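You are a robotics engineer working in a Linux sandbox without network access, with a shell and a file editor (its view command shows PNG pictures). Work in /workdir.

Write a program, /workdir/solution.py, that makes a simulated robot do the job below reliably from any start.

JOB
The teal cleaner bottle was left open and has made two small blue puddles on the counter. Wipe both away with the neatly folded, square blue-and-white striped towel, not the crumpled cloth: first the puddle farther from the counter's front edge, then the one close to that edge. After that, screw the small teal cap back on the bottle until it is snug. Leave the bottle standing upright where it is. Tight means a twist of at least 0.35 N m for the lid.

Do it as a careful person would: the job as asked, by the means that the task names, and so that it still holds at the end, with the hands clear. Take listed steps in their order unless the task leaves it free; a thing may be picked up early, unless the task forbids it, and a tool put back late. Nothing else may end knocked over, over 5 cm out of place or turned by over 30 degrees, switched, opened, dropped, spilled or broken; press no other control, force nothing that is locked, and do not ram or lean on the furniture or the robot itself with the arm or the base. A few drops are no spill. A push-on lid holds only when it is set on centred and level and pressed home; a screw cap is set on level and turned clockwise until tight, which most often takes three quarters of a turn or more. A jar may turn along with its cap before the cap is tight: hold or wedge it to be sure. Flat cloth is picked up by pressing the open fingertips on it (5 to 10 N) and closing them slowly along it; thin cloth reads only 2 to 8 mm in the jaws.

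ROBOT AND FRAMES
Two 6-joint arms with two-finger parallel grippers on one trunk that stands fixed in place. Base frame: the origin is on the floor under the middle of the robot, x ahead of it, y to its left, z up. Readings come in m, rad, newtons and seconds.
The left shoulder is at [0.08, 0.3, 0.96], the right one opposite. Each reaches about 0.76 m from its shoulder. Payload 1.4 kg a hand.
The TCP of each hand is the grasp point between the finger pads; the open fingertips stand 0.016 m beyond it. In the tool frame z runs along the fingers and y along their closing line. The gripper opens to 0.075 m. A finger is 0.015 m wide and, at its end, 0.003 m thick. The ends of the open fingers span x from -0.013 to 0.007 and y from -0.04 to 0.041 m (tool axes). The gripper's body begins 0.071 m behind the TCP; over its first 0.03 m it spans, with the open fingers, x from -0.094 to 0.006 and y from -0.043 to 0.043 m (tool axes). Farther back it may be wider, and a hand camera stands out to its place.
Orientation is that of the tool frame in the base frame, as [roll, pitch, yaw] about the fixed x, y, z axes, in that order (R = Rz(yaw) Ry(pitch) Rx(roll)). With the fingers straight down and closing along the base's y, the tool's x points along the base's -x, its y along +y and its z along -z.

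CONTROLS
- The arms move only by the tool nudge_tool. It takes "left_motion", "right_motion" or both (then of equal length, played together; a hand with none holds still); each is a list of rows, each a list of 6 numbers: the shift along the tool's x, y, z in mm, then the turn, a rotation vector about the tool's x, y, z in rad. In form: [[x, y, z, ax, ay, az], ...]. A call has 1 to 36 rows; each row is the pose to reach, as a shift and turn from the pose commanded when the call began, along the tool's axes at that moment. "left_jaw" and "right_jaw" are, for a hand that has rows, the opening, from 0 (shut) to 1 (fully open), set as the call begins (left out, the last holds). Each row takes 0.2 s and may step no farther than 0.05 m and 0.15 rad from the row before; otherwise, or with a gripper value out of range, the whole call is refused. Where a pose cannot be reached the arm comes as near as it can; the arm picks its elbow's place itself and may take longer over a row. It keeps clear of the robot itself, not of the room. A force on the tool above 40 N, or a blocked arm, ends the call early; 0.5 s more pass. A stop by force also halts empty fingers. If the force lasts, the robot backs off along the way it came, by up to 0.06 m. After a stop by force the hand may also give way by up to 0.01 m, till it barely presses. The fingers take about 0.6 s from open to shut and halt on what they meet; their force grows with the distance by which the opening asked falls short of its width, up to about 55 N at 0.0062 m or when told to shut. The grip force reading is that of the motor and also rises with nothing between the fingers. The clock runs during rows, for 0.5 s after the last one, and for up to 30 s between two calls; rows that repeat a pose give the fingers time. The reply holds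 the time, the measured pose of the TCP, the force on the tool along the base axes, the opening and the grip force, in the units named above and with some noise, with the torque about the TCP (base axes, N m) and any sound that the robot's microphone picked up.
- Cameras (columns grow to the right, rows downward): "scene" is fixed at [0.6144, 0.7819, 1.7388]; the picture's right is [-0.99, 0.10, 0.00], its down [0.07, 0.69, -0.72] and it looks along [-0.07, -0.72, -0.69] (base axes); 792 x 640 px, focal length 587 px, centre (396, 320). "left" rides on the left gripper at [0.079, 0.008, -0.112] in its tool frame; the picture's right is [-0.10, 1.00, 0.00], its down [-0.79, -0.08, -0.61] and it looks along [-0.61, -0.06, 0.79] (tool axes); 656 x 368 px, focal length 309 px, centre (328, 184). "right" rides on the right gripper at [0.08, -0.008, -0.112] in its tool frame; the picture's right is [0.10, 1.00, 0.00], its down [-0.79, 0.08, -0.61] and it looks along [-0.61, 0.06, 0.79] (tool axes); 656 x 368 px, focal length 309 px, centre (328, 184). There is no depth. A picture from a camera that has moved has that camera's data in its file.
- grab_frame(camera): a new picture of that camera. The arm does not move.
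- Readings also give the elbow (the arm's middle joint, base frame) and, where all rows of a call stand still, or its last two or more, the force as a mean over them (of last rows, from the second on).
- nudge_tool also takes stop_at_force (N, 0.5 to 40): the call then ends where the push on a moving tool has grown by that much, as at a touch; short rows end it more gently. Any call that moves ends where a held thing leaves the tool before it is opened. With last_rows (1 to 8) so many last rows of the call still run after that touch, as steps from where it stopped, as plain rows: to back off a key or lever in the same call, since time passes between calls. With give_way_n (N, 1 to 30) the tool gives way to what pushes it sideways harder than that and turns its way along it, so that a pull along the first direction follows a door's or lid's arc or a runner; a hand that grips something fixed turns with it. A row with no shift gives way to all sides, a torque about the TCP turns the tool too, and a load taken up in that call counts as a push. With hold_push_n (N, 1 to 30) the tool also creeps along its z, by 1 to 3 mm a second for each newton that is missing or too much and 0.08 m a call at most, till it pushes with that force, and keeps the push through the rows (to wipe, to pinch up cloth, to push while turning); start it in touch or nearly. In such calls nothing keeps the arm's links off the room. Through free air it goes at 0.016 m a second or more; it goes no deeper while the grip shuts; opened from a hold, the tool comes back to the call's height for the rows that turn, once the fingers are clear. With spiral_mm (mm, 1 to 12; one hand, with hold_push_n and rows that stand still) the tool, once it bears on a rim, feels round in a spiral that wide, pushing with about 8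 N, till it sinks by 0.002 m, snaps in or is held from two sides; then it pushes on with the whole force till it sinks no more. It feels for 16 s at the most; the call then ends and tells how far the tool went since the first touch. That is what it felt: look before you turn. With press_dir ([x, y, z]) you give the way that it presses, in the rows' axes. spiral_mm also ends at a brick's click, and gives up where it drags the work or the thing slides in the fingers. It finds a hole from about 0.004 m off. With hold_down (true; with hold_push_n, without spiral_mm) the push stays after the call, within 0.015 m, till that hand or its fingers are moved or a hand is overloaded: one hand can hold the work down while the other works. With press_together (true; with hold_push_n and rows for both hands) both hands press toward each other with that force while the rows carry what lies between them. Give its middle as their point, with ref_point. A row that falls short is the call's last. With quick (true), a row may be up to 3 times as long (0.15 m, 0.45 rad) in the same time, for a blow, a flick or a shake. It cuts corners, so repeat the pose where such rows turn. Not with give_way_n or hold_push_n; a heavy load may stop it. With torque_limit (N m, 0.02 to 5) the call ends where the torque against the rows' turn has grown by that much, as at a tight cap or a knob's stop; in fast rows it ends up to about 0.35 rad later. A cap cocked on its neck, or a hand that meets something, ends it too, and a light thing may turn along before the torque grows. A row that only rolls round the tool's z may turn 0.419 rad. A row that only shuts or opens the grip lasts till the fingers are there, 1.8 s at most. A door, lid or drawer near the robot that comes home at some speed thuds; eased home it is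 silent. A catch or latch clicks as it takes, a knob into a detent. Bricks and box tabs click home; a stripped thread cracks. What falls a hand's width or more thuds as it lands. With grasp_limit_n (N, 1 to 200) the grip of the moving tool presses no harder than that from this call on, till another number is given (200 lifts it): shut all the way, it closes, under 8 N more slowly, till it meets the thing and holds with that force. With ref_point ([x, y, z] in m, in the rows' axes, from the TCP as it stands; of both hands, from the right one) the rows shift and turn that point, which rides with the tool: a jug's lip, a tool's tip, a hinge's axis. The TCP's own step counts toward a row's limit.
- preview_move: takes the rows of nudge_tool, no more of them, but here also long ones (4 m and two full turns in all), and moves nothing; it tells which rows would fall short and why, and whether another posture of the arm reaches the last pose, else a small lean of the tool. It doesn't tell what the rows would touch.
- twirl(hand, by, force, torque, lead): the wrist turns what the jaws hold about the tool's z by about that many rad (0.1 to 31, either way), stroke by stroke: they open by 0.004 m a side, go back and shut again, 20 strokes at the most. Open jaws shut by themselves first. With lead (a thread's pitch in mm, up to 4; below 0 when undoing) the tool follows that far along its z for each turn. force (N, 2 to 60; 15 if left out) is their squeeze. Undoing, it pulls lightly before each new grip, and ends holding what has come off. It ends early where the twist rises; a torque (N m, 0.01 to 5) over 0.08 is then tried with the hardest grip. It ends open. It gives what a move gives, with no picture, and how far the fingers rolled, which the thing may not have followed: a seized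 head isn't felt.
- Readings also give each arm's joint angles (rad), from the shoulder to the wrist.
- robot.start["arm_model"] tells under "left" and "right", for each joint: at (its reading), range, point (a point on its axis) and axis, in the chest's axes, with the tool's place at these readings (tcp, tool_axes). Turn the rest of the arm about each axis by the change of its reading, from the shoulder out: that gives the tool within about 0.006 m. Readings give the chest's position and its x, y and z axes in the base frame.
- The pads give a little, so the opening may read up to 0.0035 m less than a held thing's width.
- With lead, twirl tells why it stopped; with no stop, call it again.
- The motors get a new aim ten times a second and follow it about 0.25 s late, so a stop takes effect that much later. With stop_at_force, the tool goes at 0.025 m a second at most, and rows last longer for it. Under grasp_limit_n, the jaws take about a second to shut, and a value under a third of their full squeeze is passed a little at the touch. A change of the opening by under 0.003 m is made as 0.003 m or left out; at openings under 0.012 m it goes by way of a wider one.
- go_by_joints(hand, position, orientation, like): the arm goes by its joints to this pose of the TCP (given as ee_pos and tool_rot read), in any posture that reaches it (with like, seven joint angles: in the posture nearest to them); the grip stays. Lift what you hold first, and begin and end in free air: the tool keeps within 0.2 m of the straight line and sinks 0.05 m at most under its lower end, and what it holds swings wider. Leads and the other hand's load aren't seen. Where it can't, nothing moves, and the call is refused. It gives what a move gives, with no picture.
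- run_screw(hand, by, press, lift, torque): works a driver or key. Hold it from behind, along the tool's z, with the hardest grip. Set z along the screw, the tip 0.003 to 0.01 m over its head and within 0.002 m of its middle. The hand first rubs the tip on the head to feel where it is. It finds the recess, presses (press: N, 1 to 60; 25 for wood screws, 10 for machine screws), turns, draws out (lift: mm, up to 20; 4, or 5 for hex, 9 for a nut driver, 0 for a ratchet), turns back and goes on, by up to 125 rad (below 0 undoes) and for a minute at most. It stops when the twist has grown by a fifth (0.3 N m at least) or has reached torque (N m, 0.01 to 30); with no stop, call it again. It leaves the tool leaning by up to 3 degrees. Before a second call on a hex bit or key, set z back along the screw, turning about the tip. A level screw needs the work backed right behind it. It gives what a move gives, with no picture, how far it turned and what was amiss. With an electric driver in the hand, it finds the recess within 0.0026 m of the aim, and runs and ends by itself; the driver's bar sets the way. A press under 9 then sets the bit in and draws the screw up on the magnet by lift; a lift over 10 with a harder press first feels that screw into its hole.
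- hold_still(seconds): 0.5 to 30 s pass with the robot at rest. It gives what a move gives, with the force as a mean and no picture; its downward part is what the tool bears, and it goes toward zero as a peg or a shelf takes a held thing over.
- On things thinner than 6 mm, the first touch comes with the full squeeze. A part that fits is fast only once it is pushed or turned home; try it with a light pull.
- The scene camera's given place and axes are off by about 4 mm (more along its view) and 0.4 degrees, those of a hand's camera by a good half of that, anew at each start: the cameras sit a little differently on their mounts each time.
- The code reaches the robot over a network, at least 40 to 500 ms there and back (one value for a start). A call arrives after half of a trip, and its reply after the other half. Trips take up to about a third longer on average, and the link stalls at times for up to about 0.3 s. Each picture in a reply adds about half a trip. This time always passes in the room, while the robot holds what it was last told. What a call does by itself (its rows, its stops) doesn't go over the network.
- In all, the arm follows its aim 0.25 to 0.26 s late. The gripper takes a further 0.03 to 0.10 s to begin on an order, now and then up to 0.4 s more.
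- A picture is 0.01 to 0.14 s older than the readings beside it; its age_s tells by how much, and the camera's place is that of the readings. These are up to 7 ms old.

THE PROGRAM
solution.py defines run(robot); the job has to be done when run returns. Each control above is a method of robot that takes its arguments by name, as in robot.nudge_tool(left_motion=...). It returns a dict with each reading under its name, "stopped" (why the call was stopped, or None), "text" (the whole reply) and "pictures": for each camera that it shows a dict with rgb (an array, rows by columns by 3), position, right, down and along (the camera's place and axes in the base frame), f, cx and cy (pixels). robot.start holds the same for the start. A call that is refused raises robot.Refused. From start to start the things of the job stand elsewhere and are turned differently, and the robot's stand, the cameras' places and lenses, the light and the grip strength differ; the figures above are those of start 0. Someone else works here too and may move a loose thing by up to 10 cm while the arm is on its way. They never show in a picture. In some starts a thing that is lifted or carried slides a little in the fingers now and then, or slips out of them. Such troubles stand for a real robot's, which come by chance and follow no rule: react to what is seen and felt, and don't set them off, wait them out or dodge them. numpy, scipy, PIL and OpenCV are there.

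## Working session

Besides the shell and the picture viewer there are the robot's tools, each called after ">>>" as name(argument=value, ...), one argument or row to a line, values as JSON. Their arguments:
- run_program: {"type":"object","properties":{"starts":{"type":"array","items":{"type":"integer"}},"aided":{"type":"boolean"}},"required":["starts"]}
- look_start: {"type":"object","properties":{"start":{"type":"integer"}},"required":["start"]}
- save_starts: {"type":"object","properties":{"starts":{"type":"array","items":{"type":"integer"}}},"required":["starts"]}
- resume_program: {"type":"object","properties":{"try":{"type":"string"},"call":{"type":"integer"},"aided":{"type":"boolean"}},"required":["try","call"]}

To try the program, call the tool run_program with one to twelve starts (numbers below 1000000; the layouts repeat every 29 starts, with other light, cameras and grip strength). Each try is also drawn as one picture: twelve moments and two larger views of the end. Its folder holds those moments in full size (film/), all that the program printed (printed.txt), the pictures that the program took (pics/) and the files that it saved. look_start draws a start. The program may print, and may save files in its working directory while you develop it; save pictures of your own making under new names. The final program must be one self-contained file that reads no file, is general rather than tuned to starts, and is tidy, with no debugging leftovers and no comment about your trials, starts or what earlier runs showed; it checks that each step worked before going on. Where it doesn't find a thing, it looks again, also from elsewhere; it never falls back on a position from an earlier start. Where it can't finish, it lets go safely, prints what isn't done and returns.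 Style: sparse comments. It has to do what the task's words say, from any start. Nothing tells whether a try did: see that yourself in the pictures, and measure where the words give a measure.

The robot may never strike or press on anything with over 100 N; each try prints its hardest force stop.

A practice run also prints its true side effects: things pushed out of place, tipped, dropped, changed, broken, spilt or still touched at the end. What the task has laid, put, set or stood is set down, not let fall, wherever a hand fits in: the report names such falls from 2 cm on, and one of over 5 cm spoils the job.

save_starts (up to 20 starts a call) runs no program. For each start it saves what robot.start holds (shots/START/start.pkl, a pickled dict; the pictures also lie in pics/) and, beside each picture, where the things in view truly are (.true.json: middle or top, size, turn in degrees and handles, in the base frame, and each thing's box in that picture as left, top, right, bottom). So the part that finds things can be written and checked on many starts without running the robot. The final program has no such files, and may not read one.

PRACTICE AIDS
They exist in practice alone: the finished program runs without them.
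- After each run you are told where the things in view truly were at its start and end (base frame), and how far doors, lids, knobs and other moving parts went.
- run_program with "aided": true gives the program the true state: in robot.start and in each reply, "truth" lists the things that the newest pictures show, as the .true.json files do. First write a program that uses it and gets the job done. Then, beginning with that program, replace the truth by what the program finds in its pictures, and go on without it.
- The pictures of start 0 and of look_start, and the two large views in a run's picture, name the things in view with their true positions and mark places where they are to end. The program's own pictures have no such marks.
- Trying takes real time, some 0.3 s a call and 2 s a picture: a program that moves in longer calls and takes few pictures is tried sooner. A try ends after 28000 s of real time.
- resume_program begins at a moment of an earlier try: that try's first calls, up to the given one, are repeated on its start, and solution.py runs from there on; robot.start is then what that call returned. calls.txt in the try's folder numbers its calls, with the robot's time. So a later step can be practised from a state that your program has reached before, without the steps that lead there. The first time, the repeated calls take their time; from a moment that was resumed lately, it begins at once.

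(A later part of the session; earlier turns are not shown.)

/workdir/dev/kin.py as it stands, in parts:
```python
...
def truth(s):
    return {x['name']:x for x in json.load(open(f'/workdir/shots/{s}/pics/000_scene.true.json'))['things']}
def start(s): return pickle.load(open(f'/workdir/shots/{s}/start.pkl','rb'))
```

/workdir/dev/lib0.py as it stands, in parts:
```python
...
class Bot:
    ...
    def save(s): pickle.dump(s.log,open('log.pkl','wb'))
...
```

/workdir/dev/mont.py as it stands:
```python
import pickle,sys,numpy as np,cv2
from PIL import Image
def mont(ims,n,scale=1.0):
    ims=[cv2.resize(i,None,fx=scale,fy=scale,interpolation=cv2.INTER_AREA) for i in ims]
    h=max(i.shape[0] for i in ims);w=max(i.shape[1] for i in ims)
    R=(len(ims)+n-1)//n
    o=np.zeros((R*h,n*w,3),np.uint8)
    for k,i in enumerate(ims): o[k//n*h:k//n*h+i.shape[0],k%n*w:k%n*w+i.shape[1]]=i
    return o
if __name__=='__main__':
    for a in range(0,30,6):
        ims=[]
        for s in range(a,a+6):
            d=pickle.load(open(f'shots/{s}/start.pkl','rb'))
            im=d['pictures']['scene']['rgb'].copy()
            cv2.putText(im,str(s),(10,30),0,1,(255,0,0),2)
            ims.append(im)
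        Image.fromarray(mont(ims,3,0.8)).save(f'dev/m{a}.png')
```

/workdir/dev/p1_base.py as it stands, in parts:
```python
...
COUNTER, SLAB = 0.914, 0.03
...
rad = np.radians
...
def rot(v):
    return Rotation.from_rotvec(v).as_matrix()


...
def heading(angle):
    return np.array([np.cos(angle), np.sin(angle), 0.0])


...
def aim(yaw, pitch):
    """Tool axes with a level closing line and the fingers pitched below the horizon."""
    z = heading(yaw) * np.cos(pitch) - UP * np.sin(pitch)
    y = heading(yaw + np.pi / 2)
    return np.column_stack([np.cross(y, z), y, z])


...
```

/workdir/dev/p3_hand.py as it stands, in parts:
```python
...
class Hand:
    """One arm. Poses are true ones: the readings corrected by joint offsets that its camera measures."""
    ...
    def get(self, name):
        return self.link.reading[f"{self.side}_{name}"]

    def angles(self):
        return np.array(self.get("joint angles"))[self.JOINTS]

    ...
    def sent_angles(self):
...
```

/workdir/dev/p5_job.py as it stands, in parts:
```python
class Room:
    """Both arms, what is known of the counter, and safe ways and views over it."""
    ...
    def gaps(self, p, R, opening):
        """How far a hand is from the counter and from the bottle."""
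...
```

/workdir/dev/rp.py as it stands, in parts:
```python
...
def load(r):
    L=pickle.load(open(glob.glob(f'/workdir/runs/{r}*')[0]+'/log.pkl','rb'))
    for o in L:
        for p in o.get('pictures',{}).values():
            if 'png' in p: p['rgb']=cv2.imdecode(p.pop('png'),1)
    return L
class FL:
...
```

```bash
cd /workdir/dev; cat > t9.py <<'E'
from rp import *
L=load('016_start13');ims=[]
for i in (28,30,52,54):
    o=L[i];print([(x['name'],x['centre'],x.get('tilt')) for x in o['truth']]);ims.append(o['pictures']['left']['rgb'][::-1,::-1])
Image.fromarray(mont(ims,2,0.9)).save('v.png')
link=FL(L[0]);h=Hand(link,'left')
sent=None
for i,o in enumerate(L):
    if 'call' not in o: continue
    n,k=o['call']
    if n=='go_by_joints' and k['hand']=='left': sent=np.array(k['position']),Rotation.from_euler('xyz',k['orientation']).as_matrix()
    if n=='nudge_tool' and 'left_motion' in k:
        r=np.array(k['left_motion'][-1]);sent=sent[0]+sent[1]@r[:3]/1e3,sent[1]@rot(r[3:]);link.reading=o;h.sent=sent
        print(i,h.sent_angles().round(3),((h.sent_angles()-h.angles())*1e3).round(),o['time'])
E
python3 t9.py | cut -c1-300
```

```text
[('folded tea towel', [0.713, 0.309, 0.922], 0), ('cleaner bottle', [0.66, -0.236, 1.038], 0), ('utensil drawer', [0.738, 0.278, 0.727], None), ('dish cloth', [0.752, 0.582, 0.927], None), ('dinner plate', [0.96, 0.26, 0.926], 0), ('lid', [0.6, -0.03, 0.926], 0), ('side plate', [0.91, 0.01, 0.924], 
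[('folded tea towel', [0.732, 0.337, 0.922], 0), ('cleaner bottle', [0.66, -0.236, 1.038], 0), ('utensil drawer', [0.738, 0.278, 0.727], None), ('dish cloth', [0.752, 0.582, 0.927], None), ('dinner plate', [0.96, 0.26, 0.926], 0), ('lid', [0.6, -0.03, 0.926], 0), ('side plate', [0.91, 0.01, 0.924], 
[('folded tea towel', [0.686, 0.342, 0.922], 0), ('cleaner bottle', [0.66, -0.236, 1.038], 0), ('utensil drawer', [0.738, 0.278, 0.727], None), ('dish cloth', [0.752, 0.582, 0.927], None), ('dinner plate', [0.96, 0.26, 0.926], 0), ('lid', [0.6, -0.03, 0.926], 0), ('side plate', [0.91, 0.01, 0.924], 
[('folded tea towel', [0.73, 0.344, 0.922], 0), ('cleaner bottle', [0.66, -0.236, 1.038], 0), ('utensil drawer', [0.738, 0.278, 0.727], None), ('dish cloth', [0.752, 0.582, 0.927], None), ('dinner plate', [0.96, 0.26, 0.926], 0), ('lid', [0.6, -0.03, 0.926], 0), ('side plate', [0.91, 0.01, 0.924], 0
2 [-0.    -0.328  1.92   1.343  1.554  0.006] [  5. -12.  18.  -1.  -5.   8.] 3.4
9 [0.022 0.283 1.034 1.305 1.554 0.006] [  8.   4. -10.   6.   1.   6.] 11.8
11 [-0.118  0.945  0.556  0.885  1.442 -0.125] [ -5.   8. -25.  14.  -8.  -5.] 16.0
13 [-0.111  1.14   0.3    0.958  1.447 -0.12 ] [  1.  79. -87.  77.  -3.  -1.] 18.5
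14 [-0.111  1.116  0.497  0.938  1.454 -0.121] [ 2. 46. 41. 76.  5. -2.] 20.4
15 [-0.035  0.876  0.936  0.737  1.467 -0.066] [ 19.  35.  49.  77. -17.   7.] 22.4
17 [0.104 0.886 0.918 0.738 1.555 0.038] [ 18.  52.  23.  78. -19.   3.] 24.8
19 [0.239 0.97  0.766 0.808 1.641 0.139] [ 17.  48.  35.  59. -15.   3.] 27.1
21 [0.083 0.887 0.917 0.745 1.611 0.026] [-22.  39.  41.  89.  28. -11.] 29.6
23 [0.239 0.97  0.766 0.808 1.641 0.139] [ 19.  62.   3.  85. -17.   5.] 32.1
25 [0.079 0.886 0.919 0.744 1.609 0.023] [-22.  45.  31.  98.  28. -10.] 34.6
27 [-0.06   0.876  0.936  0.734  1.521 -0.08 ] [-16.  50.  25.  74.  27.  -8.] 36.9
29 [-0.11   1.128  0.465  0.924  1.453 -0.121] [-5. 98. -1. 88.  3. -2.] 39.2
31 [-0.105  1.03   0.466  0.836  1.45  -0.119] [  0.  -0.  19. -12.   0.   1.] 41.3
32 [-0.111  0.928  0.495  0.903  1.445 -0.125] [ -1. -18.  17.  -5.  -4.  -3.] 42.8
33 [0.026 0.283 1.034 1.307 1.56  0.006] [  7. -10.   8.  -0.  10.   8.] 45.8
35 [-0.091  0.921  0.602  0.853  1.495 -0.065] [ -2.   8. -18.  12.  -2.  -6.] 49.7
37 [-0.087  1.079  0.411  0.886  1.497 -0.063] [ -1.  27. -18.  27.  -2.  -4.] 52.3
38 [-0.087  1.091  0.548  0.905  1.501 -0.063] [-0. 51. 28. 90.  2. -2.] 54.2
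39 [-0.098  0.646  1.329  0.601  1.505 -0.06 ] [ -4.  33.  51. 109.   6.   3.] 56.2
41 [-0.044  0.444  1.624  0.467  1.513 -0.011] [ 19.  29.  39. 104. -18.   8.] 58.5
43 [0.036 0.444 1.623 0.469 1.639 0.06 ] [-11.  34.  36.  92.  11. -20.] 60.9
45 [-0.05   0.445  1.622  0.468  1.526  0.005] [ 13.  40.  27.  96. -10.  17.] 63.2
47 [0.045 0.446 1.62  0.472 1.662 0.087] [-11.  41.  27.  90.  11. -18.] 65.6
49 [-0.112  0.451  1.613  0.465  1.571 -0.02 ] [-18.  46.  23.  74.  25.  -8.] 68.0
51 [-0.083  0.757  1.141  0.604  1.562  0.011] [ 4. 52. 17. 44.  3.  6.] 70.3
53 [-0.073  1.09   0.546  0.87   1.573  0.025] [ 4. 86. -7. 85. -1.  2.] 72.2
55 [-0.077  1.004  0.553  0.785  1.574  0.023] [ -0. -10.  36. -23.  -0.  -1.] 74.1
56 [-0.075  0.905  0.578  0.856  1.576  0.025] [  4. -11.  -7.   8.   2.   1.] 75.8
57 [0.027 0.283 1.034 1.302 1.558 0.005] [ 4. -5. -1. 10. -4. -5.] 78.9
59 [-0.002 -0.328  1.92   1.338  1.559  0.005] [-4. -3.  5.  1. -1.  0.] 82.6
```

View /workdir/dev/v.png

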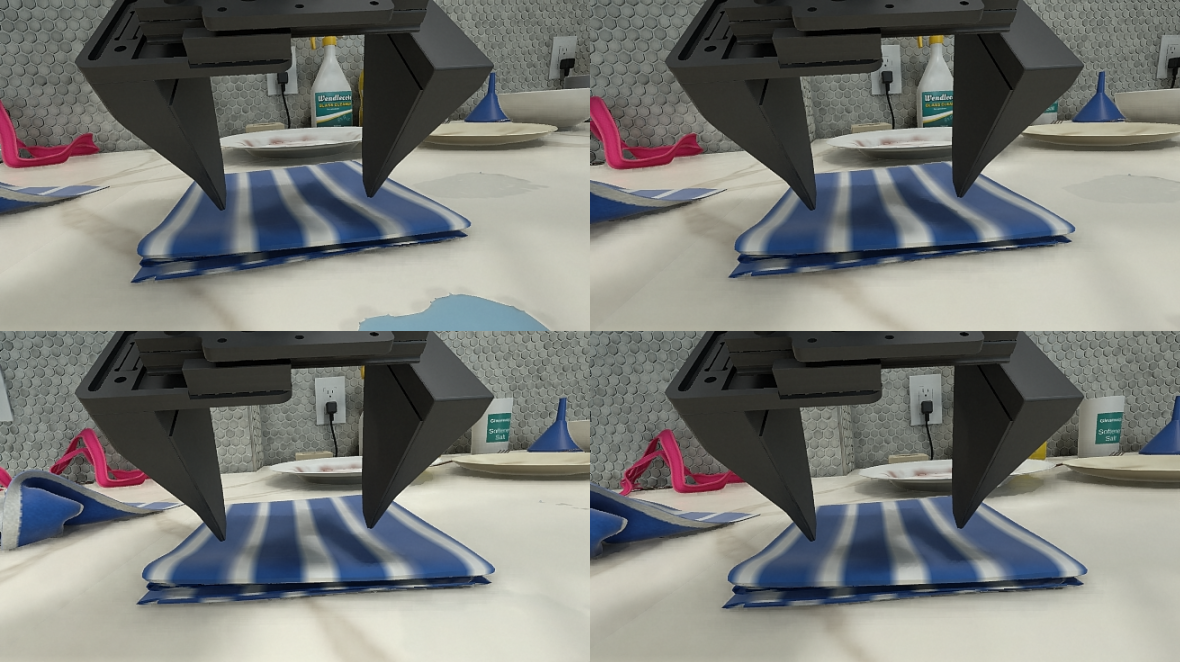

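View /workdir/runs/016_start13/film.png

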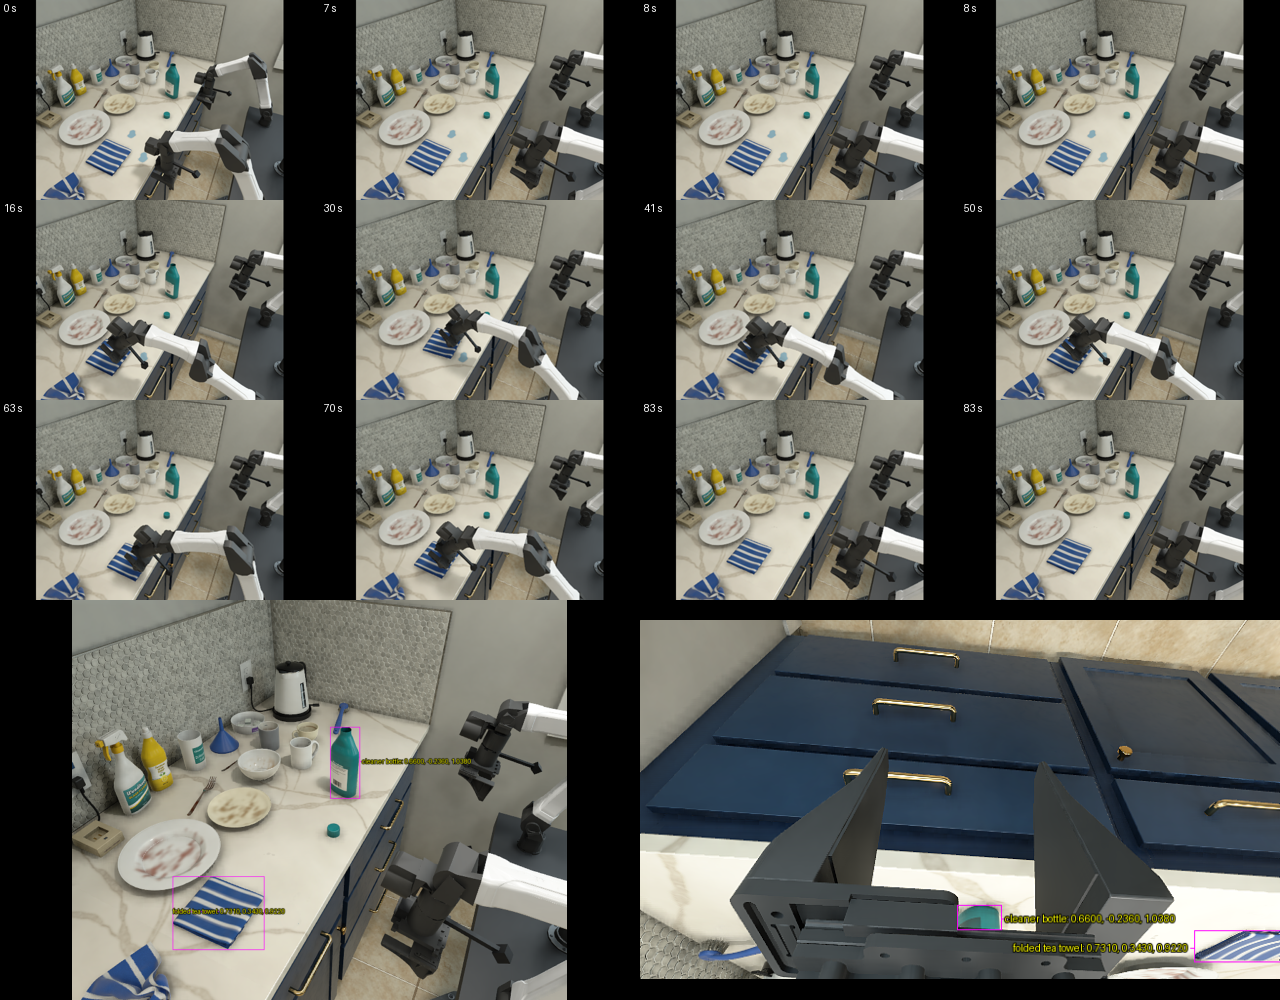

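```bash
cd /workdir/dev; grep -E "stroke|shut" ../runs/009*/printed.txt | sed -E 's/\[[^]]*\] \[[^]]*\] (\[[^]]*\]) (\[[^]]*\])/\2/' | cut -c1-150 | head -30; grep -E "stroke|open|back" ../runs/008*/printed.txt | cut -c1-210 | head -8; python3 - <<'E'
from rp import *
from kin import start,truth
exec(open('p5_job.py').read())
for s in(0,2,10,15,28,20,5):
    S=start(s);T=truth(s);room=Room(type('R',(),{'start':S}));tw=np.array(T['folded tea towel']['centre']);room.edge=tw[0]-0.223
    b=T['cleaner bottle'];room.bottle=np.r_[b['centre'][:2],COUNTER,rad(b['yaw'])];c=np.r_[tw[:2]+[-0.13,-0.38],0.929]
    for op in(0.066,0.054):
        print(s,op,[(a,round(room.gaps(c-0.003*heading(rad(a)),aim(rad(a),rad(11)),op)[1]*1e3)) for a in range(-30,21,10)])
E
```

```text
<5> shut 0.0376 | B [0.564, -0.194, 1.038] 2.0 0 C [0.565, -0.194, 1.157] -104.0 0
<7> stroke 0 0 [0.07, -0.08, 0.08] 0.0376 | B [0.565, -0.193, 1.038] 1.0 1 C [0.566, -0.193, 1.157] -120.0 1
<9> stroke 0 1 [0.01, 0.0, 0.1] 0.0376 | B [0.565, -0.191, 1.038] -2.0 0 C [0.566, -0.192, 1.156] -137.0 0
<11> stroke 0 2 [-0.01, -0.42, 0.1] 0.0378 | B [0.565, -0.192, 1.038] -2.0 0 C [0.565, -0.192, 1.156] -155.0 0
<13> stroke 0 3 [-0.08, -0.33, 0.05] 0.0378 | B [0.565, -0.191, 1.038] -4.0 0 C [0.565, -0.192, 1.156] -172.0 0
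<25> shut 0.0382 | B [0.565, -0.192, 1.038] -4.0 1 C [0.566, -0.193, 1.156] -172.0 1
<27> stroke 1 0 [-0.06, -0.05, 0.12] 0.0382 | B [0.567, -0.189, 1.038] -12.0 0 C [0.568, -0.189, 1.156] 172.0 0
<29> stroke 1 1 [-0.03, 0.07, 0.1] 0.0382 | B [0.569, -0.188, 1.038] -19.0 0 C [0.569, -0.189, 1.156] 155.0 0
<31> stroke 1 2 [0.03, -0.09, 0.04] 0.0382 | B [0.567, -0.196, 1.038] -37.0 0 C [0.566, -0.196, 1.156] 136.0 0
<33> stroke 1 3 [0.04, 0.02, 0.09] 0.0382 | B [0.565, -0.198, 1.038] -46.0 1 C [0.565, -0.197, 1.156] 119.0 1
<40> shut 0.0372 | B [0.563, -0.199, 1.038] -47.0 0 C [0.563, -0.199, 1.156] 119.0 0
<42> stroke 2 0 [-0.05, 0.15, 0.09] 0.037 | B [0.562, -0.203, 1.038] -60.0 0 C [0.563, -0.202, 1.156] 102.0 0
<44> stroke 2 1 [0.0, 0.18, 0.06] 0.037 | B [0.56, -0.2, 1.038] -69.0 0 C [0.561, -0.2, 1.156] 85.0 0
<46> stroke 2 2 [0.1, -0.01, 0.09] 0.037 | B [0.556, -0.199, 1.038] -76.0 0 C [0.556, -0.199, 1.155] 68.0 0
<48> stroke 2 3 [0.13, 0.05, 0.09] 0.037 | B [0.555, -0.197, 1.039] -79.0 1 C [0.557, -0.196, 1.156] 51.0 1
<56> shut 0.0367 | B [0.556, -0.2, 1.039] -79.0 1 C [0.557, -0.202, 1.156] 51.0 1
<58> stroke 3 0 [-0.07, 0.07, 0.05] 0.0365 | B [0.555, -0.198, 1.038] -82.0 0 C [0.556, -0.198, 1.155] 35.0 0
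<60> stroke 3 1 [0.01, -0.02, 0.08] 0.0365 | B [0.555, -0.197, 1.038] -85.0 0 C [0.556, -0.197, 1.155] 17.0 0
<62> stroke 3 2 [0.07, -0.08, 0.08] 0.0365 | B [0.552, -0.196, 1.038] -95.0 0 C [0.552, -0.196, 1.155] -1.0 0
<64> stroke 3 3 [0.11, -0.03, 0.08] 0.0365 | B [0.551, -0.191, 1.038] -107.0 1 C [0.552, -0.191, 1.155] -18.0 1
<73> shut 0.0376 | B [0.555, -0.195, 1.039] -107.0 3 C [0.56, -0.199, 1.156] -17.0 3
<75> stroke 4 0 [-0.05, 0.07, 0.09] 0.0376 | B [0.555, -0.194, 1.039] -112.0 3 C [0.56, -0.197, 1.155] -34.0 3
<77> stroke 4 1 [-0.11, 0.06, 0.11] 0.0374 | B [0.557, -0.192, 1.039] -122.0 2 C [0.559, -0.195, 1.155] -51.0 2
<79> stroke 4 2 [-0.07, -0.26, 0.06] 0.0374 | B [0.556, -0.191, 1.039] -123.0 1 C [0.557, -0.193, 1.155] -68.0 1
<81> stroke 4 3 [-0.11, -0.19, 0.02] 0.0372 | B [0.556, -0.191, 1.038] -124.0 1 C [0.557, -0.192, 1.154] -85.0 1
<88> shut 0.0376 | B [0.559, -0.192, 1.039] -124.0 3 C [0.563, -0.195, 1.155] -85.0 3
<90> stroke 5 0 [-0.04, 0.02, 0.11] 0.0376 | B [0.562, -0.191, 1.039] -134.0 2 C [0.564, -0.194, 1.155] -101.0 2
<92> stroke 5 1 [-0.05, -0.04, 0.12] 0.0376 | B [0.564, -0.191, 1.039] -146.0 2 C [0.565, -0.194, 1.155] -119.0 2
<94> stroke 5 2 [-0.11, -0.31, 0.07] 0.0376 | B [0.564, -0.191, 1.039] -149.0 2 C [0.563, -0.194, 1.155] -137.0 2
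<96> stroke 5 3 [-0.16, -0.28, 0.05] 0.0376 | B [0.565, -0.195, 1.039] -165.0 1 C [0.564, -0.197, 1.155] -154.0 1
<62> stroke 0 -22.680722368069006 [-2.2 -3.1 24.1] [-6.7, -4.4, -3.1] [0.05, 0.01, 0.1] | B [0.564, -0.193, 1.038] 2.0 0 C [0.567, -0.193, 1.174] -116.0 1
<65> open | B [0.564, -0.193, 1.038] 2.0 0 C [0.564, -0.193, 1.156] -104.0 0
<68> back [ 0.5489 -0.1896  1.161 ] | B [0.564, -0.193, 1.038] 2.0 0 C [0.564, -0.193, 1.156] -104.0 0
<71> stroke 1 -21.351875012617594 [ 0.2  1.1 26. ] [1.0, -0.4, 1.7] [0.07, -0.07, 0.01] | B [0.564, -0.194, 1.038] 2.0 0 C [0.564, -0.194, 1.157] -104.0 0
<74> open | B [0.564, -0.193, 1.038] 2.0 0 C [0.564, -0.193, 1.156] -105.0 0
<77> back [ 0.5491 -0.1889  1.1612] | B [0.564, -0.193, 1.038] 2.0 0 C [0.564, -0.193, 1.156] -105.0 0
<80> stroke 2 -21.469446293907307 [-0.7  2.1 25.9] [-4.3, -2.2, -1.9] [0.05, -0.07, 0.07] | B [0.563, -0.195, 1.038] 2.0 1 C [0.562, -0.197, 1.157] -105.0 1
<83> open | B [0.564, -0.193, 1.038] 2.0 0 C [0.564, -0.193, 1.156] -105.0 0
0 0.066 [(-30, 1), (-20, -1), (-10, -6), (0, -14), (10, -24), (20, -31)]
0 0.054 [(-30, 7), (-20, 5), (-10, 0), (0, -8), (10, -19), (20, -29)]
2 0.066 [(-30, 12), (-20, 8), (-10, 8), (0, 2), (10, -7), (20, -17)]
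2 0.054 [(-30, 15), (-20, 13), (-10, 14), (0, 7), (10, -2), (20, -11)]
10 0.066 [(-30, 35), (-20, 35), (-10, 32), (0, 28), (10, 22), (20, 16)]
10 0.054 [(-30, 35), (-20, 35), (-10, 32), (0, 28), (10, 22), (20, 16)]
15 0.066 [(-30, 13), (-20, 8), (-10, 8), (0, 7), (10, 3), (20, -4)]
15 0.054 [(-30, 13), (-20, 14), (-10, 14), (0, 13), (10, 9), (20, 1)]
28 0.066 [(-30, 39), (-20, 47), (-10, 50), (0, 48), (10, 39), (20, 33)]
28 0.054 [(-30, 39), (-20, 47), (-10, 50), (0, 48), (10, 39), (20, 37)]
20 0.066 [(-30, 24), (-20, 24), (-10, 24), (0, 21), (10, 17), (20, 10)]
20 0.054 [(-30, 30), (-20, 27), (-10, 29), (0, 27), (10, 22), (20, 16)]
5 0.066 [(-30, 39), (-20, 43), (-10, 42), (0, 37), (10, 27), (20, 15)]
5 0.054 [(-30, 45), (-20, 48), (-10, 48), (0, 43), (10, 32), (20, 21)]
```

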